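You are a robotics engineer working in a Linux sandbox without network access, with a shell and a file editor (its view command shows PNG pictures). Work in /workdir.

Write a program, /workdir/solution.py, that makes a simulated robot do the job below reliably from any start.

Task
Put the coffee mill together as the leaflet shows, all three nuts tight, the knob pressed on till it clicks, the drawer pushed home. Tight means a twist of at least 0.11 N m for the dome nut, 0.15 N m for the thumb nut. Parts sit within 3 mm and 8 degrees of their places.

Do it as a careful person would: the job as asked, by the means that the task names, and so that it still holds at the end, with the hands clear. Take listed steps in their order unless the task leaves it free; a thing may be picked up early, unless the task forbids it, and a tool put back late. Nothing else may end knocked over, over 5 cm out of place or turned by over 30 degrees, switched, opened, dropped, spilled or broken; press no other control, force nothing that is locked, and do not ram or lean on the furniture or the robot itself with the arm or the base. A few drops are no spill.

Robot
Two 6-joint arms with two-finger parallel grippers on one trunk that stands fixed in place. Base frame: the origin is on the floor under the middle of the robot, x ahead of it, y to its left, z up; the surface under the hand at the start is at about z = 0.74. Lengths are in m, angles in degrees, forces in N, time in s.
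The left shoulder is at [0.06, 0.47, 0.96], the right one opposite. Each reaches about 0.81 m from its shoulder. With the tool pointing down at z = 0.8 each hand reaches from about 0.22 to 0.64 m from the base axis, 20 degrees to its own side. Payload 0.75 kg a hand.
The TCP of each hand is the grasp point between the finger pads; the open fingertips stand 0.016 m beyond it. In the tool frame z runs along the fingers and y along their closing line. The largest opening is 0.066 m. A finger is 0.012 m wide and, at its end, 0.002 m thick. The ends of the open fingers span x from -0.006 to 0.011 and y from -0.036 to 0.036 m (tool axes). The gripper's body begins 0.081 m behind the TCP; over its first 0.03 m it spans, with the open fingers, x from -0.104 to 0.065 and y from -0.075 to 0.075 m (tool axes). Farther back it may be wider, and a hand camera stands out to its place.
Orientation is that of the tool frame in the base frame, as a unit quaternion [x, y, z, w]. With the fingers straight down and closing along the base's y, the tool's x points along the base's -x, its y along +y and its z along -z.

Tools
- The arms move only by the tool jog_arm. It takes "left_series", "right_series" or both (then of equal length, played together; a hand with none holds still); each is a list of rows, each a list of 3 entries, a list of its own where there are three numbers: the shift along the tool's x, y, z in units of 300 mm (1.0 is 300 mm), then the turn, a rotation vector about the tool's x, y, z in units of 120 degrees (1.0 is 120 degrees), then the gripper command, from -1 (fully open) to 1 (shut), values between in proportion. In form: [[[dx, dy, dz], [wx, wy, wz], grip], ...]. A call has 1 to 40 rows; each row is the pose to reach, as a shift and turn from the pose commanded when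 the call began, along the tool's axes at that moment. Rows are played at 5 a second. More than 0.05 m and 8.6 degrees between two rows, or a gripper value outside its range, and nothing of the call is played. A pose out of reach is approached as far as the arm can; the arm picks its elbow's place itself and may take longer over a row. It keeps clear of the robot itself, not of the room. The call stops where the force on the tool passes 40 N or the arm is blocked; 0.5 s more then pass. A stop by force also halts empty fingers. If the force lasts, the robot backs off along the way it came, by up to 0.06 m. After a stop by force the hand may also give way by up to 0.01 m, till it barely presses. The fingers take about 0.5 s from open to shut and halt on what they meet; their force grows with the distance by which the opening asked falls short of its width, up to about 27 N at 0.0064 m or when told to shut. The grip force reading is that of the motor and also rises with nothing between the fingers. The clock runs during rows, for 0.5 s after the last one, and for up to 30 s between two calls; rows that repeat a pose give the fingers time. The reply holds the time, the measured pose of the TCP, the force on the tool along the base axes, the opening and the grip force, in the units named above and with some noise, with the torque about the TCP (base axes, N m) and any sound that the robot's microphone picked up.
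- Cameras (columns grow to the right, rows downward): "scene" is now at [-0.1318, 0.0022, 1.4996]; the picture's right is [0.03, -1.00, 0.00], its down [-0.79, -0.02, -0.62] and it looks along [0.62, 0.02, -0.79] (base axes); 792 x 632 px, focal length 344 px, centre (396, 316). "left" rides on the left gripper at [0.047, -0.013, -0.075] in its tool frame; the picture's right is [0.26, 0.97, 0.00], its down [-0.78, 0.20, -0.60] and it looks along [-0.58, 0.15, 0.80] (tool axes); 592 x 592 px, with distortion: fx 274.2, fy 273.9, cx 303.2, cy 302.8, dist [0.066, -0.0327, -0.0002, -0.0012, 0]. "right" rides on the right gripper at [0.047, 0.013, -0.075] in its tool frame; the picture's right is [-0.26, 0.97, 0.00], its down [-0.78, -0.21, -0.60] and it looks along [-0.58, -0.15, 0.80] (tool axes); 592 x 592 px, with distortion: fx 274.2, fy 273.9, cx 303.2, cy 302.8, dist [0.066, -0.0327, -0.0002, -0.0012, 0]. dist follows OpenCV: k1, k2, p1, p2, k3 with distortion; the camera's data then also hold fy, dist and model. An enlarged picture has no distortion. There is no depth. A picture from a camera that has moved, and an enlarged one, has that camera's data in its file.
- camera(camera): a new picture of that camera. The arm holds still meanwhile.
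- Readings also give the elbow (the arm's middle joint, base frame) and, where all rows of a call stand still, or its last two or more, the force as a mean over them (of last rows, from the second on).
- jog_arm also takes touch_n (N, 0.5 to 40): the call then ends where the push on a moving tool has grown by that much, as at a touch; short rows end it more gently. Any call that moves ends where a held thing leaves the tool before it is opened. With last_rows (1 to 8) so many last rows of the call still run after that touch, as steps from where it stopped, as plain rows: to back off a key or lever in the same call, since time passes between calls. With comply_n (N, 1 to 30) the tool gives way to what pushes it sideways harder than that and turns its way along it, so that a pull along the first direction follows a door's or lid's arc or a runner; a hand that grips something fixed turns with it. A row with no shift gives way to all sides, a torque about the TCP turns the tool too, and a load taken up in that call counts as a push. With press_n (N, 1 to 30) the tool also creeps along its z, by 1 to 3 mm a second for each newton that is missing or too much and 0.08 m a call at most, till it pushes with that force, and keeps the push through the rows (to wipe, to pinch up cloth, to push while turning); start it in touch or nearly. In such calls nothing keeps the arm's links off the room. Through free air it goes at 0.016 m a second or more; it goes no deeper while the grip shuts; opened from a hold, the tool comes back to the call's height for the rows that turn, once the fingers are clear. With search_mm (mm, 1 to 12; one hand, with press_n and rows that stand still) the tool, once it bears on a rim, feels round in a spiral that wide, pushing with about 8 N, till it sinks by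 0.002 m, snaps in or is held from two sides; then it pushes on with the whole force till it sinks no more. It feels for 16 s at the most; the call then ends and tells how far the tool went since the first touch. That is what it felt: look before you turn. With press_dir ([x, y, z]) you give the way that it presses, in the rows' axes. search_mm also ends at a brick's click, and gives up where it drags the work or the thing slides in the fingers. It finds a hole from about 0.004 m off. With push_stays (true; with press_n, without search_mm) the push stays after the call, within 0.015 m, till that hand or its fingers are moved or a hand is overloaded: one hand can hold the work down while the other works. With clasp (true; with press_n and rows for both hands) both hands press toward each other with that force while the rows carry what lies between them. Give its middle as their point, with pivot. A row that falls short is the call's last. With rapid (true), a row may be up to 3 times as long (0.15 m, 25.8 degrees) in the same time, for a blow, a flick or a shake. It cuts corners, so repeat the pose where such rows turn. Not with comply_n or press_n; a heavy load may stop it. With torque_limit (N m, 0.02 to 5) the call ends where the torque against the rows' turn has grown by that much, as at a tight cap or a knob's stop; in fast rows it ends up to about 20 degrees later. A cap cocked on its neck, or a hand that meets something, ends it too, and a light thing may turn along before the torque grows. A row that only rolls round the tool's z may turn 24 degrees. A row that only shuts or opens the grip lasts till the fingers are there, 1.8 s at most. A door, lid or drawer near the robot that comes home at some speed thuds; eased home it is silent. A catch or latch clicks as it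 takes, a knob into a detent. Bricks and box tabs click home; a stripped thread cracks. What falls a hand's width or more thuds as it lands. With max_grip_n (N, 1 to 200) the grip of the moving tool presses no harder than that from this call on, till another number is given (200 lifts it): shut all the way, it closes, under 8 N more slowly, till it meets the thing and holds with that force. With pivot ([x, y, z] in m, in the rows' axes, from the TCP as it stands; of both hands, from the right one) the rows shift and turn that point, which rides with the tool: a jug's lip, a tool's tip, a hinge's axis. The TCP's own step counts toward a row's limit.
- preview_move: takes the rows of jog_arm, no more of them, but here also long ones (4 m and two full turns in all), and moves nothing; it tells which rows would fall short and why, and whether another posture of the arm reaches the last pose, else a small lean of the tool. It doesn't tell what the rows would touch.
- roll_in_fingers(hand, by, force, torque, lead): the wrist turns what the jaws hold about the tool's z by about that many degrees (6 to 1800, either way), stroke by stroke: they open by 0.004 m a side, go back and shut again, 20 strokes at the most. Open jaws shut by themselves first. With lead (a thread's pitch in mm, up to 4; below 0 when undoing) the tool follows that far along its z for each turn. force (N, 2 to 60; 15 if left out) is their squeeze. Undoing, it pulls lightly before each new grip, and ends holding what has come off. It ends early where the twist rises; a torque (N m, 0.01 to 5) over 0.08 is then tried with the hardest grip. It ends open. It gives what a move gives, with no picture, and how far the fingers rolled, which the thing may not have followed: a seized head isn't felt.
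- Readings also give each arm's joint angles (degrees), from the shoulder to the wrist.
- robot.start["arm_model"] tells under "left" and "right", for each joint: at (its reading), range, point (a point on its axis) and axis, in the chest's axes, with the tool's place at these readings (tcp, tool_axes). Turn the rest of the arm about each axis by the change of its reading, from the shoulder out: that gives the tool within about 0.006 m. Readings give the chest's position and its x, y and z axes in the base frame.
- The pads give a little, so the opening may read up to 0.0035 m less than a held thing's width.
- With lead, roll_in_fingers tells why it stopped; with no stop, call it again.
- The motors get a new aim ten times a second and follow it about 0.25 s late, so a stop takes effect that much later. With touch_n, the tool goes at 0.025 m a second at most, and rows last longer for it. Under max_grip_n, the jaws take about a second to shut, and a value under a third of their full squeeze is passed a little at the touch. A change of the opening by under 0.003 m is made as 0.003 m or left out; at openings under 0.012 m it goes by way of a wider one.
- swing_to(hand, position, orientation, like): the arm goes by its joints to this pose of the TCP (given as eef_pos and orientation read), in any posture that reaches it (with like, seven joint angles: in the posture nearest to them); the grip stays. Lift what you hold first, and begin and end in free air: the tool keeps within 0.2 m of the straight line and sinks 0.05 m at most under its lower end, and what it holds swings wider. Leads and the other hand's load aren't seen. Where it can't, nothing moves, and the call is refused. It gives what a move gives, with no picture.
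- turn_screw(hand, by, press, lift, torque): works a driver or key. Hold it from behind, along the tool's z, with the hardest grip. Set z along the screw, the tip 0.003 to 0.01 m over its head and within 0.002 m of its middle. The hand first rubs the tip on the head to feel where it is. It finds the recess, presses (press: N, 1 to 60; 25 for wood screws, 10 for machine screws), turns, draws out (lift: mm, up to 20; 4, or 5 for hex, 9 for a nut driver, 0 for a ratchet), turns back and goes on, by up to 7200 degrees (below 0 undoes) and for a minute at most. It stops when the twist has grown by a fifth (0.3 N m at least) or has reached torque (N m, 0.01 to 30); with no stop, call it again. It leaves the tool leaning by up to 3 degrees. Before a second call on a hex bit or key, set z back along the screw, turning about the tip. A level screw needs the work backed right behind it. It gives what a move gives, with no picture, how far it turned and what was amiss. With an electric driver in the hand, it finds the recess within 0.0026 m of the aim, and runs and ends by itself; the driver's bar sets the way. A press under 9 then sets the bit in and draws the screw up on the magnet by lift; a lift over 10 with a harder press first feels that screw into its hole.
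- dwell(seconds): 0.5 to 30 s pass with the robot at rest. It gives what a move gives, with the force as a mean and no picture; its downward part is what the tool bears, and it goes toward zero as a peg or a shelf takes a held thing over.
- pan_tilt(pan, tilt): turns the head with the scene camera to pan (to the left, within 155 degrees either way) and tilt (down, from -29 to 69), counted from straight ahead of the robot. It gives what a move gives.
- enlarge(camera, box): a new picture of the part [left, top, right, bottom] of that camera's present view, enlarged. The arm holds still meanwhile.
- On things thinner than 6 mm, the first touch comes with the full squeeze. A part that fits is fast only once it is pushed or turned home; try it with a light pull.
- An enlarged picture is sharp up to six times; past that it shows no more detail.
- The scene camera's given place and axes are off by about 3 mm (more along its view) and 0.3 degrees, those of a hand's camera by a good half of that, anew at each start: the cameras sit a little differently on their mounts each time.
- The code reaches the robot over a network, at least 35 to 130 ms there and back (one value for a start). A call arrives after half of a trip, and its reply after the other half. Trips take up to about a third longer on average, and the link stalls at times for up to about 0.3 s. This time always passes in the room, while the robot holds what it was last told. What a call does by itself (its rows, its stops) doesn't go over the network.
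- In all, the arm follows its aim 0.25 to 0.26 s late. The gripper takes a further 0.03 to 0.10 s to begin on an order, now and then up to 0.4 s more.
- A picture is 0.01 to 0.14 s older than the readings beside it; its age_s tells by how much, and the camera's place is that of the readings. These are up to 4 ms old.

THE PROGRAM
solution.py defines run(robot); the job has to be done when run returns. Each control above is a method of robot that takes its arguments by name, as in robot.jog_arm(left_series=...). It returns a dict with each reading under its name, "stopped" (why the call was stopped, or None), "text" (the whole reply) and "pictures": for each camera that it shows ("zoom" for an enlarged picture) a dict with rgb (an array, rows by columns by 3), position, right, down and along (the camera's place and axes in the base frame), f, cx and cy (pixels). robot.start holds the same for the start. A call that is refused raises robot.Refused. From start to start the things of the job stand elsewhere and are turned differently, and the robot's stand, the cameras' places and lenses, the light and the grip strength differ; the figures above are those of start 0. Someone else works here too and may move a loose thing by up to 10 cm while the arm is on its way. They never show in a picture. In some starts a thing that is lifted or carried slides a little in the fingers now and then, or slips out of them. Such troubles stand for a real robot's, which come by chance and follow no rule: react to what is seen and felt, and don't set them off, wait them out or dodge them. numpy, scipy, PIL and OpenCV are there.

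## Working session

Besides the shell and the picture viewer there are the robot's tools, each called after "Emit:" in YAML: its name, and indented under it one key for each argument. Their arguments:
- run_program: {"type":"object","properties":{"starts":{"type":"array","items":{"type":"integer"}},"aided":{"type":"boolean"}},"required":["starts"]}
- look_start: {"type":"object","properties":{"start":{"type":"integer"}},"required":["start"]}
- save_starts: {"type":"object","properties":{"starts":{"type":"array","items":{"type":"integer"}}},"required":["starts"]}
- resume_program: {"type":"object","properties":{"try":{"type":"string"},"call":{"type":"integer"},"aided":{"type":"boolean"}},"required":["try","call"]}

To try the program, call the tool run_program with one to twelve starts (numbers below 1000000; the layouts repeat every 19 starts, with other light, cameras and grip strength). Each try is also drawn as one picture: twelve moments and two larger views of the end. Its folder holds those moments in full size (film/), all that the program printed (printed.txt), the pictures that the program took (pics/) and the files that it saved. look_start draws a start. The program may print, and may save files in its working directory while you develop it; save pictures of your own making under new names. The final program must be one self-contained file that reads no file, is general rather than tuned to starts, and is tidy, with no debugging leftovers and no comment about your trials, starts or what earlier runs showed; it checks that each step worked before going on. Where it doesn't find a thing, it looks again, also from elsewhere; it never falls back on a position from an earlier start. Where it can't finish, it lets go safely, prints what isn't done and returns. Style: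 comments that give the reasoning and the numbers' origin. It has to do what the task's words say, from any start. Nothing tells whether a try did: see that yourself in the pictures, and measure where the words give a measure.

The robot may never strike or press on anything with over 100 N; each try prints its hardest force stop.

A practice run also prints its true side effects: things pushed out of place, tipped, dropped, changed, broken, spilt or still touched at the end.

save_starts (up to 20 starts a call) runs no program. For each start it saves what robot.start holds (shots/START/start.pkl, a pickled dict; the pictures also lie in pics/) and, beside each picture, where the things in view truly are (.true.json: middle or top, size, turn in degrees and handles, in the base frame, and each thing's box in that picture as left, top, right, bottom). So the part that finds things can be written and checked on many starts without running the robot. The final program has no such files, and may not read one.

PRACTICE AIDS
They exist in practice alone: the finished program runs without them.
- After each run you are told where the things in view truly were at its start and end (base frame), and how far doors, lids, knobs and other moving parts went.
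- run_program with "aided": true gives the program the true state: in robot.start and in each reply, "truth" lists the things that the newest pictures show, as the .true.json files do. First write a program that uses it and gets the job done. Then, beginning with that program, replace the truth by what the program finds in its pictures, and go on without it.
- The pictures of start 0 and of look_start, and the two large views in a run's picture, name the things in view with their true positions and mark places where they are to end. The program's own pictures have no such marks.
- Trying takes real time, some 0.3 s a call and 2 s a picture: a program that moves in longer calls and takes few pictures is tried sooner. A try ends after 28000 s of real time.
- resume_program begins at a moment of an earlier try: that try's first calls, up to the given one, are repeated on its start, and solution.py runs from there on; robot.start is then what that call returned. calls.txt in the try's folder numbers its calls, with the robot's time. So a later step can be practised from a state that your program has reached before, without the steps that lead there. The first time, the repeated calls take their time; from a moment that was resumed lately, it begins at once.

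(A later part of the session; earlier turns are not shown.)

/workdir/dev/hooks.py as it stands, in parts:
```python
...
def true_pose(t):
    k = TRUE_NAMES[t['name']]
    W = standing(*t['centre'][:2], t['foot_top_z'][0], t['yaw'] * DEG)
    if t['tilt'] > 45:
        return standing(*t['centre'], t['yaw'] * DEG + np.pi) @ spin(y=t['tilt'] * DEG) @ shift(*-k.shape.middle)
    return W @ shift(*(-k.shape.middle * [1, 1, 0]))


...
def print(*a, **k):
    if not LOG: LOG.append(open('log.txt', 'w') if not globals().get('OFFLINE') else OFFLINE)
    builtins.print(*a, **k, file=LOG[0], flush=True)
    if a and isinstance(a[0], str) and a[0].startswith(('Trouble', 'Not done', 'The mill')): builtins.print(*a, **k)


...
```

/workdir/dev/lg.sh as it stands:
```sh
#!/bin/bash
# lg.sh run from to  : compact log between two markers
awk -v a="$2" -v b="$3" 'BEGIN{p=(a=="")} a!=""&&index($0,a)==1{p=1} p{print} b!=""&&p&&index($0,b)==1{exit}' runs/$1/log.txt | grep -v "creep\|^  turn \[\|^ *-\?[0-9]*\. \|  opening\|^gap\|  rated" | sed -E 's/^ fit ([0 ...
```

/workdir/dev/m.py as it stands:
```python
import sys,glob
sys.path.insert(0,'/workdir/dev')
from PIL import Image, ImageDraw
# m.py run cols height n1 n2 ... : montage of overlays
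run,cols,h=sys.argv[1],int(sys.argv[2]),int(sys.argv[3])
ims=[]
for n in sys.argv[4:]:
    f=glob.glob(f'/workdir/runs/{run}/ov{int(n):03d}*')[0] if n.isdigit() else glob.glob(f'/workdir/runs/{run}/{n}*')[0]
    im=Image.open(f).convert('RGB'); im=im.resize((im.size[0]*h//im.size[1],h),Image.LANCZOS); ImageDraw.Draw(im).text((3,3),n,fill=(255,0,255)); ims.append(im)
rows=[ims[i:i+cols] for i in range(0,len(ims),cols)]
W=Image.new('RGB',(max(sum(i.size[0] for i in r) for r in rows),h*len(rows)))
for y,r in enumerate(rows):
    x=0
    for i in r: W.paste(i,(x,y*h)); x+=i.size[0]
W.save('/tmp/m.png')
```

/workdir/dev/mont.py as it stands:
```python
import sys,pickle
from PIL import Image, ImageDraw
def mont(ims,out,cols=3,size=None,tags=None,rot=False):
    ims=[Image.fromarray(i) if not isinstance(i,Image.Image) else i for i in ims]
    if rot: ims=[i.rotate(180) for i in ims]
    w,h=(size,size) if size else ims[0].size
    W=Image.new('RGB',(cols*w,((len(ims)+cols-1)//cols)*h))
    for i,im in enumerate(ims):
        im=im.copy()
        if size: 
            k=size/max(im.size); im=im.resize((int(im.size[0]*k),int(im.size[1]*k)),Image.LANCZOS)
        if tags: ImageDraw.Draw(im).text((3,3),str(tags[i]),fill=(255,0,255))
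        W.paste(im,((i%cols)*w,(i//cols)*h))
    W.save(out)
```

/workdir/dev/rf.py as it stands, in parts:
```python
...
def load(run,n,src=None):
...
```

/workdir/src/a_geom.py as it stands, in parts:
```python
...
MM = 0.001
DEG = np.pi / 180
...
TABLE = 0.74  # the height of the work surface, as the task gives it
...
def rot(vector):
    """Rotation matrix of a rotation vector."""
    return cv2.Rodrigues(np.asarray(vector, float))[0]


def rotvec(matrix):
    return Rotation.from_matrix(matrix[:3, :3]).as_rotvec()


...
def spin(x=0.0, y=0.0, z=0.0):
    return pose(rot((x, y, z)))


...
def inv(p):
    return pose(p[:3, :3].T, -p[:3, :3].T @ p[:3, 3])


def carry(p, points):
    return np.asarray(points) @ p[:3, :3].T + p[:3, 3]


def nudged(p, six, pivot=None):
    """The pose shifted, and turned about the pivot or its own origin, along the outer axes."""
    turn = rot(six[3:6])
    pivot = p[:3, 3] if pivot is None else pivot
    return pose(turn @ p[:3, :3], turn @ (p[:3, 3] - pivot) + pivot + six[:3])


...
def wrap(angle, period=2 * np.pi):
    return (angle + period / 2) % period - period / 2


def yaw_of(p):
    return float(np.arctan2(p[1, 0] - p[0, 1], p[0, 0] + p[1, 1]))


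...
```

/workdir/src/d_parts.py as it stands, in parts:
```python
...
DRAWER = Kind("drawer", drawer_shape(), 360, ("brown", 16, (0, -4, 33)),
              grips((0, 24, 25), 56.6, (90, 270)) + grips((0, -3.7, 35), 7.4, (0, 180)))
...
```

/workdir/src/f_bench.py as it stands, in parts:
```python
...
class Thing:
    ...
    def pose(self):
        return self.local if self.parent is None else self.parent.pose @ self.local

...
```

```bash
cd /workdir; cat /tmp/dry.txt | cut -c1-220; for s in 4 5 6 7; do echo "--- $s"; dev/lg.sh 036_start$s "=== s02" "" | grep -v "^F\|^pick" | head -24; grep "opening\|^slide" runs/036_start$s/log.txt | tail -22 | awk '{printf "%s ", ($1=="slide")?$0:$5}'; echo; done
```

```text
0 [360. -30.] 150 +thumb nut... ring:l2.0/10.. thumb:r5.4/30...... [r az240 dir50 tilt70 up1]. knob:r2.6/40 drawer:l4.2/28 t 836 calls 874 cpu 110
2 [360. -30.] 150............ crank:r2.1/20. [r az240 dir50 tilt70 up1] knob:r3.3/40. drawer:l2.4/28 t 825 calls 888 cpu 17
4 [300. -60.] 135 +cone burr.......... spring:l2.2/15... [r az300 dir45 tilt70 up1] knob:r3.0/40. drawer:l2.4/28 t 844 calls 912 cpu 53
6 [400.  90.] -180.......... crank:r4.3/30 dome:r3.0/30 [l az150 dir295 tilt70 up1] knob:r2.1/40. drawer:l3.0/28 t 829 calls 859 cpu 9
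8 [360. -30.] 150 +spring. case:r2.7/10.......... [r az240 dir50 tilt70 up1] knob:r3.8/40 drawer:l4.9/28 t 736 calls 786 cpu 10
10 [360. -30.] 150........... [r az240 dir50 tilt70 up1] knob:r4.6/40 drawer:l3.4/28 t 708 calls 760 cpu 20
12 [360. -60.] 150............ [r az300 dir55 tilt70 up1] knob:l5.6/70 drawer:l4.1/28 t 755 calls 806 cpu 25
14 [360.  30.] 135. crank:l2.8/20........... [l az150 dir305 tilt70 up1] knob:r2.4/40 drawer:l4.4/28 t 771 calls 814 cpu 16
16 [360. -30.] 150 case:r2.0/10... thumb:r9.5/48...... [r az240 dir50 tilt70 up1]. knob:r2.6/40 drawer:l3.9/28 t 758 calls 802 cpu 36
18 [360.  30.] 135.............. [l az150 dir305 tilt70 up1] knob:l5.8/70 drawer:l5.8/28 t 799 calls 864 cpu 19
1 [360.  30.] 30..... thumb:r3.2/30 thumb:l4.3/20... crank:l9.1/48. [l az240 dir310 tilt70 up1]. knob:r2.1/40 drawer:r5.8/30 drawer:r3.8/28 t 862 calls 880 cpu 80
3 [360.  30.] 135...... thumb:l2.1/15... collar:r2.2/10.. [l az150 dir305 tilt70 up1]. knob:r2.2/40 drawer:l4.4/28 t 869 calls 878 cpu 20
5 [300.  30.] 135...... cone:l6.0/70......... [l az150 dir320 tilt70 up1]. knob:l3.9/60. drawer:l3.7/28 t 923 calls 986 cpu 81
7 [300.  60.] 135............. [l az210 dir315 tilt70 up1] knob:r4.5/50. drawer:l2.8/28 t 832 calls 887 cpu 23
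9 [380. -60.] 150............ [r az300 dir60 tilt70 up1] knob:r2.0/18 knob:r3.0/40 drawer:l4.1/28 t 772 calls 834 cpu 23
11 [420. -90.] 165 crank:r2.3/10.. case:l3.4/30 cone:l3.4/30 ring:l4.4/30.. thumb:r2.9/20. bush:l3.6/30 spring:l3.8/30.. dome:l3.9/30 [r az240 dir65 tilt70 up1] knob:r4.1/40. drawer:l2.1/28 t 940 calls 963 cpu 31
13 [360.  30.] 135.......... crank:r2.1/10. [l az150 dir305 tilt70 up1]. knob:r2.2/40. drawer:l3.6/28 t 790 calls 856 cpu 20
15 [360.  30.] 135.... thumb:l9.5/40...... [l az150 dir305 tilt70 up1] knob:r3.1/40 drawer:l6.0/28 t 766 calls 778 cpu 30
Trouble: no hand can take the drawer to its place.
17 [360.  30.] 135............. [l az150 dir305 tilt70 up1] knob:r2.5/18 knob:r2.4/40 t 754 calls 803 cpu 22
--- 4
=== s02 at call 72 t 109.3 cpu 26
relay drawer left [358.3 201.7 740. ] 0 0.0
down 5.753166368448137
relay drawer left [358.3 201.7 740. ] 0 0.0
down 5.742125186155134
relay drawer left [358.3 201.7 740. ] 0 0.0
down 5.795794833071355
relay drawer left [358.3 201.7 740. ] 0 0.0
down 5.41988440561969
Trouble: no hand can take the drawer to its place.
relay drawer left [358.3 201.7 740. ] 0 0.0
down 5.8749834827405145
relay drawer left [358.3 201.7 740. ] 0 0.0
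down 5.58817042665849
relay drawer left [358.3 201.7 740. ] 0 0.0
down 5.655986566724724
relay drawer left [358.3 201.7 740. ] 0 0.0
down 5.580545261913761
Trouble: no hand can take the drawer to its place.
relay drawer left [358.3 201.7 740. ] 0 0.0
down 5.569976400919829
relay drawer left [358.3 201.7 740. ] 0 0.0
down 5.561552638261302
relay drawer left [358.3 201.7 740. ] 0 0.0
17 16 slide right [320. -30. 740.] 44.999999999999986 ['ring burr'] 31 45 
--- 5
=== s02 at call 153 t 204.1 cpu 33
relay drawer left [478.3 128.3 740. ] 0 0.8
down 4.064865800124329
plan drawer left 3.79 tilt 28 28
drawer [ -0.2 -86.6 2.7] [-0.1 -0.1 -0.2]
drawer [ -1.9 -84.4 -5.5] [ 7.5 -0.7 0.8]
drawer [ -0.1 -86.7 1.9] [-0.1 -0. 0.4]
drawer [ -0.5 -81.7 -3.6] [ 4.9 -0.1 1.3]
drawer [ 0.1 -86.7 0.8] [-0. 0.2 0.5]
drawer [ 0. -81.2 -2.4] [3.6 0.1 0.7]
drawer [ -0.1 -88. 3.5] [-0.1 0.2 -0.1]
drawer [ -0.4 -81.7 -1.8] [ 2.9 -0.6 0.8]
drawer [ 0.4 -87.2 3.1] [-0.1 -0.4 0.1]
drawer [ -2. -90.5 -0.3] [3.2 0.3 1. ]
Trouble: the drawer does not go into the opening.
down 0.6641556303047524
relay drawer left [473.4 135.4 740. ] 0 0.3
down 4.601100163409533
plan drawer left 3.1 tilt 28 28
drawer [ 0.5 -87.7 2.5] [ 0.2 -0.1 0.1]
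drawer [ -1.5 -84.8 -2.4] [ 5.1 -0.4 -0.1]
drawer [ 0.2 -87.6 2.9] [ 0.1 -0.1 -0.2]
drawer [ -1.9 -81.5 -2.7] [4.1 0.2 0.7]
drawer [ 0.1 -86.8 2.4] [ 0.1 0.2 -0.1]
159 169 188 188 208 208 226 243 261 not 277 277 292 292 310 310 327 330 347 349 363 not 
--- 6
=== s02 at call 95 t 132.8 cpu 27
relay drawer left [559.3 240. 740. ] 0 1.8
down 4.3486209110601415
plan drawer left 2.78 tilt 28 28
drawer [ -1.6 -89.3 -1. ] [ 0.3 0.3 -0.6]
drawer [ -2.2 -82.1 -7.9] [ 8.3 0.7 -0.2]
drawer [ -0.3 -87.8 3.5] [ 0.2 -0. -0.1]
drawer [ -1.9 -83.4 -6.4] [ 7. -0.3 -1.8]
drawer [ -1. -88.8 -1.2] [ 0.1 0.1 -0.3]
drawer [ -0.3 -82. -5.5] [ 7.4 -0.8 -0.4]
drawer [ -3.2 -91. -1.6] [-0.3 0.4 -0.5]
drawer [ 0.7 -71.9 -9.6] [ 7.2 -0.3 1.6]
Trouble: the case is not where it was seen.
 [266 jog_arm] stopped in row 2 (left hand): the force on the tool passed its limit at 40 N (the readings are from after the stop); the commanded pose
 [267 swing_to] None stops so far: 1, the hardest at 40 N
 [268 swing_to] None stops so far: 1, the hardest at 40 N
down 36.10436999137689
 [269 swing_to] None stops so far: 1, the hardest at 40 N
 [270 jog_arm] None stops so far: 1, the hardest at 40 N
 [271 jog_arm] None stops so far: 1, the hardest at 40 N
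 [272 swing_to] None stops so far: 1, the hardest at 40 N
 [273 jog_arm] None stops so far: 1, the hardest at 40 N
 [274 pan_tilt] None stops so far: 1, the hardest at 40 N
plan drawer left 3.86 tilt 28 28
140 148 144 143 160 168 163 157 not 184 202 202 201 199 195 209 210 208 227 233 228 not 
--- 7
=== s02 at call 140 t 209.0 cpu 42
relay drawer left [478.3 81.7 740. ] 0 0.3
down 3.9684687986119016
plan drawer left 2.53 tilt 28 28
drawer [ -0.5 -87. 2. ] [-0. 0.1 0. ]
drawer [ -0.1 -72.2 -1.1] [ 3.8 -0.1 -0.6]
drawer [ 0.6 -68.6 -4.7] [ 7.3 0.1 -0.2]
drawer [ -0.9 -88. 0.7] [-0.1 0.2 0. ]
drawer [ 0.4 -68.3 -3.5] [6.7 0.5 0.5]
drawer [ 2.3 -41.6 2.9] [ 1.6 -0.4 -0.1]
drawer [ 1. -42.5 2.6] [ 1.6 -0.5 -0.3]
 TRUE drawer [ 0.3 -100.8 8. ] yaw 0 tilt 2 | mine [ 1.1 -102.6 10. ] 0 
drawer [ 1.1 -40.6 2. ] [ 3.3 -0.3 -0.1]
 TRUE drawer [ -0.3 -61.9 10. ] yaw 0 tilt 0 | mine [ -0.2 -62.3 9.7] 0 
drawer [-0.2 -0.3 1.7] [-0.4 -0.1 0.1]
=== s03 at call 295 t 359.3 cpu 57
The mill is put together.
15 31 52 slide left [320. -30. 740.] 135.0 ['ring burr', 'collar', 'thumb nut'] 67 slide left [320. -30. 740.] 135.0 ['ring burr', 'collar', 'thumb nut'] 67 64 77 77 75 84 
```

```bash
cd /workdir; dev/lg.sh 036_start6 "plan drawer" "Trouble: the case" | grep -v "^pick"| cut -c1-90; grep -A200 "^plan drawer" runs/036_start7/log.txt | grep "creep\|^drawer" | sed -n '8,36p' | cut -c4-110; python dev/m.py 036_start6 2 380 $(dev/lg.sh 036_start6 "plan drawer" "Trouble: the case" | grep "^F" | sed -n '4,6p;$p' | cut -d' ' -f1 | tr -d F)
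```

```text
plan drawer left 2.78 tilt 28 28
F25 c122 t173 drawer:0.82(399)
F26 c125 t175 drawer:0.83(395)
F27 c134 t184 drawer:0.82(371)
F28 c137 t189 case:0.97(271)/1.00(22) drawer:0.92(372)/0.75(371)
F29 c144 t194 case:0.96(285)/0.00(0) drawer:0.68(371)/0.67(372)
drawer [ -1.6 -89.3 -1. ] [ 0.3 0.3 -0.6]
F30 c161 t206 case:0.99(313)/0.50(8) drawer:0.85(381)/0.61(377)
drawer [ -2.2 -82.1 -7.9] [ 8.3 0.7 -0.2]
F31 c165 t212 case:0.83(309)/0.00(3) drawer:0.85(382)/0.77(382)
F32 c173 t218 case:0.96(309)/0.00(0) drawer:0.84(382)/0.75(382)
drawer [ -0.3 -87.8 3.5] [ 0.2 -0. -0.1]
F33 c192 t233 case:0.93(347)/0.00(16) drawer:0.78(390)/0.71(383)
drawer [ -1.9 -83.4 -6.4] [ 7. -0.3 -1.8]
F34 c196 t238 case:0.92(353)/0.00(2) drawer:0.83(388)/0.80(388)
F35 c204 t244 case:0.86(346)/0.00(3) drawer:0.85(387)/0.74(387)
drawer [ -1. -88.8 -1.2] [ 0.1 0.1 -0.3]
F36 c217 t254 case:0.88(329)/0.00(2) drawer:0.82(392)/0.80(388)
drawer [ -0.3 -82. -5.5] [ 7.4 -0.8 -0.4]
F37 c221 t260 case:0.90(388)/0.78(9) drawer:0.87(392)/0.88(392)
F38 c229 t266 case:0.89(374)/0.71(7) drawer:0.83(392)/0.78(392)
drawer [ -3.2 -91. -1.6] [-0.3 0.4 -0.5]
F39 c251 t283 case:0.61(335)/0.63(41) drawer:0.91(375)/0.88(375)
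drawer [ 0.7 -71.9 -9.6] [ 7.2 -0.3 1.6]
F40 c260 t289 case:0.30(342)/0.15(116) drawer:0.85(346)/0.84(347)
Trouble: the case is not where it was seen.
creep [ 0.4 -0.7 -4.2] [-0.1 -0.  -0.1] lead [ 2.1 -3.9  6.2] f [-4.   4.4  4. ]
creep [ 0.6 -0.8 -0.5] [-0.2 -0.1  0.1] lead [ 2.7 -4.2  6.9] f [-7.4  7.   5.8]
creep [ -6.3 -11.9  -5.5] [-1.2 -0.1  0.4] lead [ 3.3 -2.3  8.4] f [-1.9  1.5  3.8]
creep [-4.6 -9.  -5.1] [-1.2 -0.2  0.7] lead [ 2.2 -4.1  8.3] f [-6.4  5.8  2.6]
creep [-4.7 -4.7 -6.5] [-0.5 -0.3  0.3] lead [ 0.7 -3.7  6.2] f [-2.7  2.9  3.5]
creep [-4.2 -2.8 -5.7] [-0.4 -0.1  0.3] lead [-0.2 -3.3  4.7] f [ 1.4 -0.2  4.1]
creep [-2.6 -2.1 -0. ] [-0.2 -0.1 -0.2] lead [ 0.1 -4.   8. ] f [ 8.3 -5.4  2.4]
creep [-0.5  0.1  1.2] [-0.2 -0.1 -0.1] lead [-0.1 -3.7  8. ] f [ 8.9 -5.1  2.1]
creep [-5.2 -5.8 -7.6] [ 0.1 -0.1 -0.3] lead [ 2.  -3.2  7.7] f [ 8.9 -5.1  2.1]
creep [-5.9 -5.5 -6.5] [-0.  -0.1 -0.1] lead [ 0.4 -4.2  7.5] f [ 7.9 -3.6  2.8]
creep [-4.2 -4.2 -5. ] [-0.  -0.1 -0.1] lead [ 0.8 -4.1  7.9] f [ 9.3 -5.9  1.6]
creep [-2.7 -3.  -4.6] [ 0.1 -0.   0.1] lead [ 1.1 -4.   7.2] f [-12.6  10.3   2.9]
creep [-1.6 -2.9 -3.8] [-0.  -0.2  0.3] lead [ 1.1 -4.7  6.4] f [-10.4   8.1   3.9]
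creep [-1.  -0.3 -1.2] [ 0.  -0.   0.1] lead [ 1.3 -3.4  7.5] f [ 5.6 -3.1  3.6]
creep [-0.6  0.8 -0.9] [0.2 0.1 0.1] lead [ 0.6 -3.2  6.3] f [ 5.8 -4.3  2.4]
creep [-0.3  0.6  0.7] [0.2 0.1 0.1] lead [ 0.4 -3.1  7.3] f [ 2.9 -1.3  1.4]
creep [-0.1  0.7  0.9] [0.2 0.1 0.1] lead [-0.  -3.2  7.2] f [ 8.6 -5.3  3.5]
creep [0.1 0.7 1. ] [ 0.1  0.1 -0. ] lead [-0.4 -3.4  6.9] f [ 4.2 -1.3  3.8]
wer [ -0.5 -87.    2. ] [-0.   0.1  0. ]
creep [-2.9 -2.  -2.9] [ 0.1  0.1 -0. ] lead [-0.4 -3.4  6.9] f [ 4.2 -1.3  3.8]
creep [-3.  -1.9 -2.9] [ 0.1  0.1 -0.2] lead [-1.7 -4.3  5.8] f [10.9 -5.7  5.1]
creep [-3.1 -1.9 -1.4] [ 0.1  0.2 -0.3] lead [-2.9 -5.3  5.9] f [14.4 -7.3  4.3]
creep [-3.1 -1.6 -0.8] [ 0.2  0.2 -0.4] lead [-4.3 -6.4  5.6] f [14.  -5.6  4.5]
creep [-2.7 -1.2 -0.6] [ 0.2  0.2 -0.4] lead [-5.6 -7.2  5. ] f [ 7.5 -0.9  4.4]
creep [-1.4 -0.3 -0.5] [-0.1 -0.1 -0.7] lead [-5.8 -7.5  4.2] f [-1.6  7.5  6.2]
creep [-0.1  0.6 -0.5] [ 0.   0.  -0.5] lead [-5.9 -7.5  3.1] f [4.2 2.7 6.5]
creep [-6.7 -5.5  0.6] [ 0.   0.  -0.5] lead [-5.9 -7.5  3.1] f [4.2 2.7 6.5]
creep [-3.7 -3.2  0.7] [-0.   0.1  0. ] lead [-5.5 -6.8  3.2] f [7.3 0.2 6.2]
creep [-3.4 -2.8  0.8] [-0.   0.1  0. ] lead [-7.4 -8.3  3.6] f [11.2 -1.7  6.5]
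```

View /tmp/m.png

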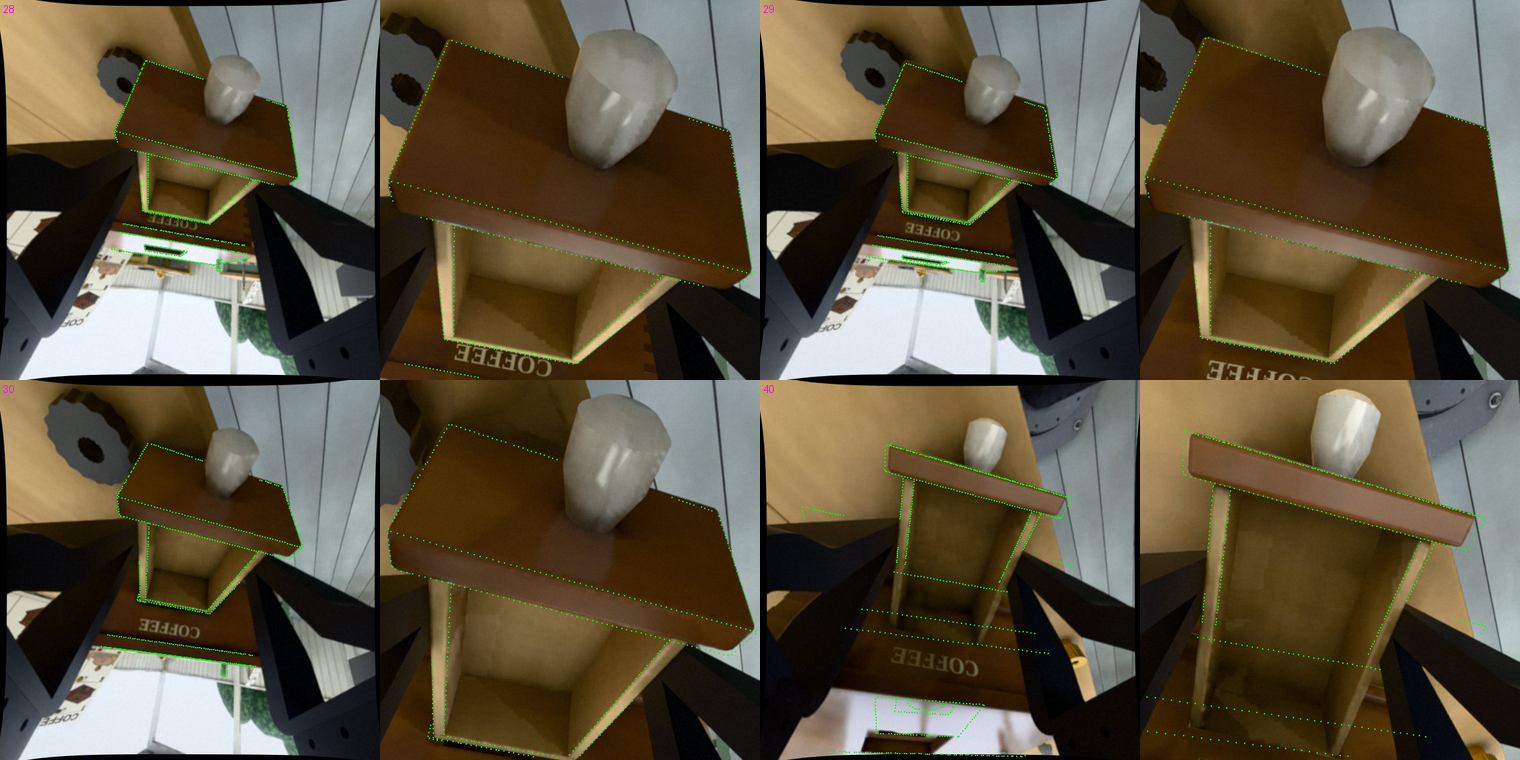

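```bash
cd /workdir; cat dev/rf.py | head -50; cat > /tmp/a.py <<'E'
import sys,glob,pickle,io as _io
OFFLINE=sys.stdout
exec(''.join(open(f).read() for f in sorted(glob.glob('/workdir/src/*.py')))+open('/workdir/dev/hooks.py').read())
for run,ns in (('036_start6',range(28,41)),('036_start7',range(30,60)),('036_start5',range(30,62))):
  for n in ns:
    try: d=pickle.load(open(f'/workdir/runs/{run}/fit{n:03d}.pkl','rb'))
    except: continue
    T={t['name']:t for t in d['truth'] if t['centre'][0]<1}
    if 'mill case' not in T or 'grounds drawer' not in T or len(d['doubts'])<2: continue
    th=d['things']; arms={a[0]:a[1] for a in d['arms']}
    def P(i):
        nm,l,p=th[i]
        for j,ax,sp,pv,x in d['doubts']:
            if j==i: l=nudged(l,x@ax,pv)
        return l if p is None else arms[p]@l if isinstance(p,str) else P(p)@l
    ic=[i for i,t in enumerate(th) if t[0]=='case'][0]; idr=[i for i,t in enumerate(th) if t[0]=='drawer'][0]
    m=inv(P(ic))@P(idr); C=true_pose(T['mill case']); t=T['grounds drawer']
    if abs(wrap(yaw_of(C)-yaw_of(P(ic))))>1.5: C=C@spin(z=np.pi)
    tm=carry(inv(C),t['centre'])
    print(run[-1],n,'mid mine',carry(m,DRAWER.shape.middle)/MM,rotvec(m)/DEG,'true',tm/MM,t['tilt'],round(wrap(t['yaw']*DEG-yaw_of(C))/DEG),'case z',round((P(ic)[2,3]-TABLE)/MM,1),rotvec(pose(rot((0,0,-yaw_of(P(ic))))@P(ic)[:3,:3]))[:2]/DEG)
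print(t, DRAWER.shape.middle)
E
python /tmp/a.py
```

```text
"""offline refit: from rf import *; b,pics,doubts,d=load('020_start1',13); show(b,pics,'/tmp/a.png')"""
import sys,json,glob,os
sys.path.insert(0,'/workdir/dev')
from mont import mont
from PIL import Image
exec(''.join(open(f).read() for f in sorted(glob.glob('/workdir/src/*.py')))+open('/workdir/dev/hooks.py').read())
os.makedirs('/tmp/rf',exist_ok=True); os.chdir('/tmp/rf')
def picture(path):
    d=json.load(open(path)); d['rgb']=np.array(Image.open(path[:-5]+'.png').convert('RGB')); return Picture(d)
class A:
    parent=None; pieces=staticmethod(Arm.pieces)
def load(run,n,src=None):
    d=pickle.load(open(f'/workdir/runs/{run}/fit{n:03d}.pkl','rb'))
    metas={f:json.load(open(f)) for f in glob.glob(f'/workdir/runs/{src or run}/pics/*.json') if 'true' not in f}
    pics=[]
    for i,(P,G,f,c) in enumerate(d['cams']):
        best=min(metas,key=lambda k:norm(np.array(metas[k]['position'])-G[:3,3])*1000+abs(metas[k]['f']-f)+abs(metas[k]['cx']-.5-c[0])+norm(np.array(metas[k]['along'])-G[:3,2])*100)
        p=picture(best); p.pose=P; p.path=best; p.fingers=[(FINGER,at) for at in d['fingers'][i]] if 'fingers' in d else [x for _,Q,g in d['arms'] for x in Arm.pieces(Q,g)[:2]]; pics.append(p)
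    b=Bench.__new__(Bench); b.arms=[]
    for side,P,gap in d['arms']:
        a=A(); a.side,a.pose,a.local,a.gap=side,P,P,gap; b.arms.append(a)
    b.things=[Thing(KINDS[k],l) for k,l,_ in d['things']]
    for t,(_,_,p) in zip(b.things,d['things']): t.parent=None if p is None else b.things[p] if isinstance(p,int) else b.arms[p=='right']
    b.robot=type('R',(),dict(pics=0,calls=0,t=0,truth=d['truth']))()
    doubts=[]
    for i,axes,spread,pivot,x in d['doubts']:
        D=Doubt.__new__(Doubt); D.thing,D.axes,D.spread,D.pivot,D.x=b.things[i],axes,spread,pivot,x; doubts.append(D)
    b.the=lambda k,n=0:[t for t in b.things if t.kind is k][n]
    return b,pics,doubts,d
def applied(doubts):
    for D in doubts: D.thing.local=D.local(D.x)
def overlay(b,p,only=None,k=1):
    im=cv2.resize(p.rgb,None,fx=k,fy=k,interpolation=cv2.INTER_CUBIC); back=inv(p.pose)
    hands=[(s,lambda x,at=back@at:at,.3*MM) for s,at in p.fingers]
    for t in b.placed:
        if only and t.kind not in only: continue
        s=Sight(p,t.kind.shape,lambda x,t=t:back@t.pose,[(o.kind.shape,lambda x,o=o:back@o.pose,.4*MM) for o in b.placed if o is not t]+hands)
        s.sample(None)
        for u in np.rint((p.pixels(carry(back@t.pose,s.points))+.5)*k-.5).astype(int): im[max(u[1],0):u[1]+2,max(u[0],0):u[0]+2]=(0,255,0)
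    return im
def show(b,pics,out='/tmp/a.png',**k): mont([overlay(b,p,**k) for p in pics],out,len(pics))
def truth(d): return [(t['name'],t['centre'],t['yaw'],t['tilt'],t['foot_top_z']) for t in d['truth']]
def sights_of(b,pictures,doubts):
    ends=np.cumsum([len(d.spread) for d in doubts]); slots={d.thing:(d,slice(e-len(d.spread),e)) for d,e in zip(doubts,ends)}
    def where(t,x):
        local=slots[t][0].local(x[slots[t][1]]) if t in slots else t.local
        return local if t.parent is None else where(t.parent,x)@local
    out=[]
    for p in pictures:
        back=inv(p.pose); places={t:lambda x,t=t,back=back:back@where(t,x) for t in b.placed}
6 28 mid mine [  -0.1 -139.6   51.6] [-0.5 -0.2 -0.1] true [  -1.  -140.9   51. ] 1 0 case z -0.8 [ 0.4 -0.5]
6 29 mid mine [   1.1 -127.5   39.1] [0.3 0.1 0.3] true [   0.4 -127.5   38. ] 0 0 case z -0.8 [ 0.5 -0.3]
6 30 mid mine [  -1.9 -116.6   24.3] [ 8.3  0.7 -0.2] true [  -1.3 -118.8   24. ] 7 1 case z -2.3 [-1.  -0.4]
6 31 mid mine [  -1.5 -140.8   51.5] [ 1.4 -0.1  0.4] true [  -0.7 -142.9   52. ] 0 1 case z -1.0 [-0.4 -0.2]
6 32 mid mine [   0.1 -129.5   39.4] [-0.2  0.  -0.1] true [   1.1 -130.2   39. ] 1 1 case z -0.5 [ 0.2 -0.2]
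6 33 mid mine [  -1.1 -117.3   25.1] [ 7.  -0.3 -1.8] true [   0.1 -118.9   24. ] 7 -1 case z -0.3 [ 0.1 -0.3]
6 34 mid mine [  -1.9 -140.9   51.1] [0.1 1.2 0.2] true [  -2.1 -141.4   50. ] 1 1 case z -0.4 [ 0.2 -0.2]
6 35 mid mine [   1.6 -129.6   40.3] [0.2 0.6 0.5] true [   1.2 -128.8   39. ] 0 1 case z -0.6 [ 0.3 -0.2]
6 36 mid mine [  -0.4 -116.1   26.3] [ 7.4 -0.8 -0.4] true [  -0.5 -115.3   25. ] 7 0 case z -0.2 [ 0.3 -0.3]
6 37 mid mine [  -1.3 -141.4   49.1] [1.6 1.7 0.7] true [  -2.7 -139.3   47. ] 2 1 case z -1.0 [ 0.3 -0.2]
6 38 mid mine [   2.  -128.2   40. ] [0.2 2.  0.4] true [   0.6 -125.3   38. ] 2 0 case z -0.8 [ 0.4 -0.3]
6 39 mid mine [  -0.3 -105.9   22.1] [ 7.2 -0.3  1.6] true [   3.5 -117.3   24. ] 7 4 case z 2.5 [-0.5 -0.2]
6 40 mid mine [ -1.2 -69.5  25.6] [ 1.8  0.1 -0.4] true [   6.4 -108.1   26. ] 7 7 case z -0.4 [-0.5 -0.3]
7 32 mid mine [   3.7 -140.1   46.3] [-0.7 -1.  -0.4] true [   2.1 -141.4   46. ] 2 -1 case z 2.3 [0.5 0.1]
7 33 mid mine [   0.9 -126.5   38.6] [ 0.2 -0.   0.3] true [  -0.5 -128.1   38. ] 1 0 case z 2.7 [0.6 0.2]
7 34 mid mine [   0.1 -104.9   28.9] [ 3.8 -0.1 -0.6] true [  -1.3 -105.5   28. ] 3 -1 case z 2.1 [0.6 0.2]
7 35 mid mine [   0.7 -102.6   27. ] [ 7.3  0.1 -0.2] true [   0.  -102.6   26. ] 6 0 case z 2.1 [0.6 0.2]
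7 36 mid mine [   2.8 -139.5   48.8] [ 4.3 -0.5  0.2] true [   2.  -138.6   47. ] 4 0 case z 1.8 [0.7 0.2]
7 37 mid mine [   0.5 -130.6   37.3] [-3.9 -0.6 -0.7] true [   0.2 -125.9   35. ] 4 0 case z 1.0 [0.9 0.3]
7 38 mid mine [   0.3 -102.1   28. ] [6.7 0.5 0.5] true [ -0.1 -99.8  26. ] 6 1 case z 1.4 [0.7 0.3]
7 39 mid mine [  2.2 -73.5  31.8] [ 1.6 -0.4 -0.1] true [  0.3 -70.   30. ] 1 0 case z 0.8 [0.7 0.3]
7 40 mid mine [  1.  -73.1  31.7] [ 3.3 -0.3 -0.1] true [  0.3 -70.   30. ] 2 0 case z 1.9 [0.8 0.8]
7 41 mid mine [ -0.3 -31.4  29.5] [-0.4 -0.1  0.1] true [ -0.3 -31.1  30. ] 0 0 case z 2.8 [0.5 0.5]
5 34 mid mine [  -1.1 -140.9   51.6] [-0.4  0.3 -0.4] true [   0.  -142.8   51. ] 1 0 case z 2.9 [1.  0.1]
5 35 mid mine [   0.1 -128.6   39.5] [ 0.2 -0.6 -0.1] true [   0.  -130.1   39. ] 0 0 case z 2.8 [1. 0.]
5 36 mid mine [  -2.6 -118.6   26.4] [ 7.5 -0.7  0.8] true [  -2.8 -118.8   25. ] 6 2 case z 3.0 [1.1 0.1]
5 37 mid mine [  -0.6 -141.3   50.7] [1.5 0.9 0.6] true [  -0.7 -140.7   50. ] 1 1 case z 2.7 [1.1 0. ]
5 38 mid mine [  -4.4 -127.4   40.2] [-0.2  0.5 -0.1] true [  -4.2 -127.3   39. ] 1 0 case z 2.6 [1.1 0. ]
5 39 mid mine [  -1.2 -114.7   27. ] [ 4.9 -0.1  1.3] true [  -2.1 -118.1   27. ] 4 2 case z 3.2 [ 0.9 -0. ]
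5 40 mid mine [   0.3 -141.4   50.1] [ 0.6 -0.1  0. ] true [   0.  -142.8   50. ] 0 0 case z 3.3 [ 0.9 -0.1]
5 41 mid mine [  -2.3 -130.    40.9] [0.1 0.4 0.1] true [  -2.8 -130.1   40. ] 1 0 case z 2.9 [ 1.  -0.1]
5 42 mid mine [  -0.3 -113.8   27.4] [3.6 0.1 0.7] true [  -1.4 -117.4   28. ] 3 1 case z 3.5 [ 0.7 -0.2]
5 43 mid mine [  -0.8 -142.8   51.3] [-0.2 -0.2 -0.1] true [  -1.4 -145.7   52. ] 1 0 case z 3.3 [ 0.7 -0.2]
5 44 mid mine [  -2.3 -130.4   40.8] [-0.1  0.1 -0.1] true [  -2.8 -131.5   41. ] 1 0 case z 3.0 [ 0.9 -0.2]
5 45 mid mine [  -1.  -114.    27.8] [ 2.9 -0.6  0.8] true [  -2.1 -118.1   28. ] 2 1 case z 3.3 [ 0.7 -0.2]
5 46 mid mine [   0.1 -141.1   50.7] [0.5 0.2 0.1] true [  -1.4 -142.8   51. ] 0 0 case z 3.2 [ 0.8 -0.3]
5 47 mid mine [  -2.2 -129.    40.8] [-0.   0.3  0.5] true [  -3.5 -129.4   40. ] 0 0 case z 3.0 [ 0.9 -0.2]
5 48 mid mine [  -2.5 -122.9   29.4] [3.2 0.3 1. ] true [  -2.8 -118.8   27. ] 3 1 case z 2.2 [ 1.2 -0.2]
5 57 mid mine [   1.1 -141.7   49.3] [-1.1 -0.5 -0.3] true [   2.1 -143.5   49. ] 2 0 case z 2.6 [0.8 0. ]
5 58 mid mine [  -1.6 -128.    39.1] [-0.  -0.1 -0.1] true [  -0.7 -129.4   38. ] 1 0 case z 2.7 [1. 0.]
5 59 mid mine [  -1.7 -117.9   28.3] [ 5.1 -0.4 -0.1] true [  -1.4 -118.8   27. ] 4 1 case z 2.8 [1.1 0. ]
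5 60 mid mine [   0.8 -139.7   49.6] [2.4 0.4 0.6] true [   1.4 -140.    49. ] 2 1 case z 2.7 [1.1 0. ]
5 61 mid mine [  -0.2 -129.3   39.9] [ 0.3 -0.1  0.4] true [   0.  -128.7   39. ] 0 0 case z 2.8 [1.1 0. ]
{'name': 'grounds drawer', 'centre': [0.431, 0.13, 0.779], 'size': [0.066, 0.112, 0.04], 'yaw': 135.0, 'tilt': 0, 'foot_top_z': [0.759, 0.799]} [0. 0. 0.]
```

```bash
cd /workdir; ls; wc -l src/*; cat dev/build.sh; cat dev/t_drawer.py; cat src/l_run.py
```

```text
__pycache__
dev
log.txt
pics
runs
shots
solution.py
src
start0
   117 src/a_geom.py
   121 src/b_shape.py
   237 src/c_vision.py
   149 src/d_parts.py
   267 src/e_arm.py
   292 src/f_bench.py
   177 src/g_survey.py
   258 src/h_hands.py
   152 src/i_spot.py
   322 src/j_mill.py
   195 src/k_nuts.py
    90 src/l_run.py
  2377 total
#!/bin/bash
# usage: build.sh [dev tail files...]
cd /workdir; cat src/*.py dev/hooks.py "$@" > solution.py; python -m py_compile solution.py && python -c "
import time;t=time.time();exec(open('/workdir/solution.py').read());print('import',round(time.time()-t,2))"
_steps = Job.steps
Job.steps = lambda self: [_steps(self)[i] for i in (0, 1, 13)]
Job.TRIES = 3


# ---------------------------------------------------------------- the job

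class Job:
    TRIES = 6  # for each step

    def __init__(self, robot):
        self.bench = Bench(robot)
        self.survey = Survey(self.bench)
        self.hands = Hands(self.bench, self.survey)
        self.spot, self.mill = WorkSpot(self.hands), Mill(self.hands)
        self.nuts = Nuts(self.mill)

    def steps(self):
        """The leaflet's steps in their order. Each checks its own result, and can be begun again."""
        def parts(*kinds):
            return [(f"the {kind.name} put in", partial(self.mill.add, kind)) for kind in kinds]

        return [("the parts found", self.look_round), ("the case set within reach", self.spot.place_case),
                *parts(CONE, RING, HOPPER),
                ("the first thumb nut tight", partial(self.nuts.thumb_nut, 0)),
                ("the second thumb nut tight", partial(self.nuts.thumb_nut, 1)),
                *parts(BUSH, SPRING, COLLAR, CRANK),
                ("the dome nut tight", self.nuts.dome_nut), ("the knob pressed on", self.mill.press_knob),
                ("the drawer pushed home", self.mill.push_drawer)]

    def look_round(self):
        for arm in self.bench.arms:
            arm.hold()
        self.survey.overview()
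        self.bench.calibrate()
        self.survey.look_behind(self.survey.blind_spots())

    def clear_hands(self):
        """Set down what a hand still holds, note what it has lost, and take the hands out of the work."""
        # The hand that leans most may be under the other one.
        for arm in sorted(self.bench.arms, key=lambda arm: lean_of(arm.pose)):
            arm.hold()
            thing = next((thing for thing in self.bench.things if thing.parent is arm), None)
            if thing is None:
                if not self.bench.parked(arm):
                    self.hands.let_go(arm)
            elif thing.kind is CASE:
                self.hands.release(thing)
            elif arm.gap > 3 * MM:
                self.bench.retreat(arm, HOVER)
                self.hands.set_aside(thing)
            else:
                # What slipped out over its seat may have dropped into it.
                seats = [seat for seat in self.mill.seats.get(thing.kind, []) if norm(offset(seat.pose(), thing.pose)[:2]) < 0.01]
                if seats:
                    seats[0].assume(thing, seats[0].rest)
                else:
                    thing.parent = thing.local = None
                self.hands.let_go(arm)

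    def recover(self):
        self.clear_hands()
        self.survey.overview()
        self.survey.look_behind(self.survey.blind_spots())

    def attempt(self, step):
        """Tells whether a step came off."""
        for count in range(self.TRIES):
            try:
                if count:
                    self.recover()
                step()
                return True
            except (Trouble, self.bench.robot.Refused) as trouble:
                print(f"Trouble: {trouble}.")
        return False

    def finish(self):
        self.clear_hands()
        for arm in self.bench.arms:
            self.bench.park(arm)

    def run(self, first=0):
        steps = self.steps()[first:]
        while steps and self.attempt(steps[0][1]):
            self.mill.checkpoint(f's{len(self.steps()) - len(steps) + 1:02d}')  # dev
            steps.pop(0)
        self.attempt(self.finish)
        print("Not done: " + ", ".join(name for name, _ in steps) + "." if steps else "The mill is put together.")


def run(robot):
    Job(robot).run()
```

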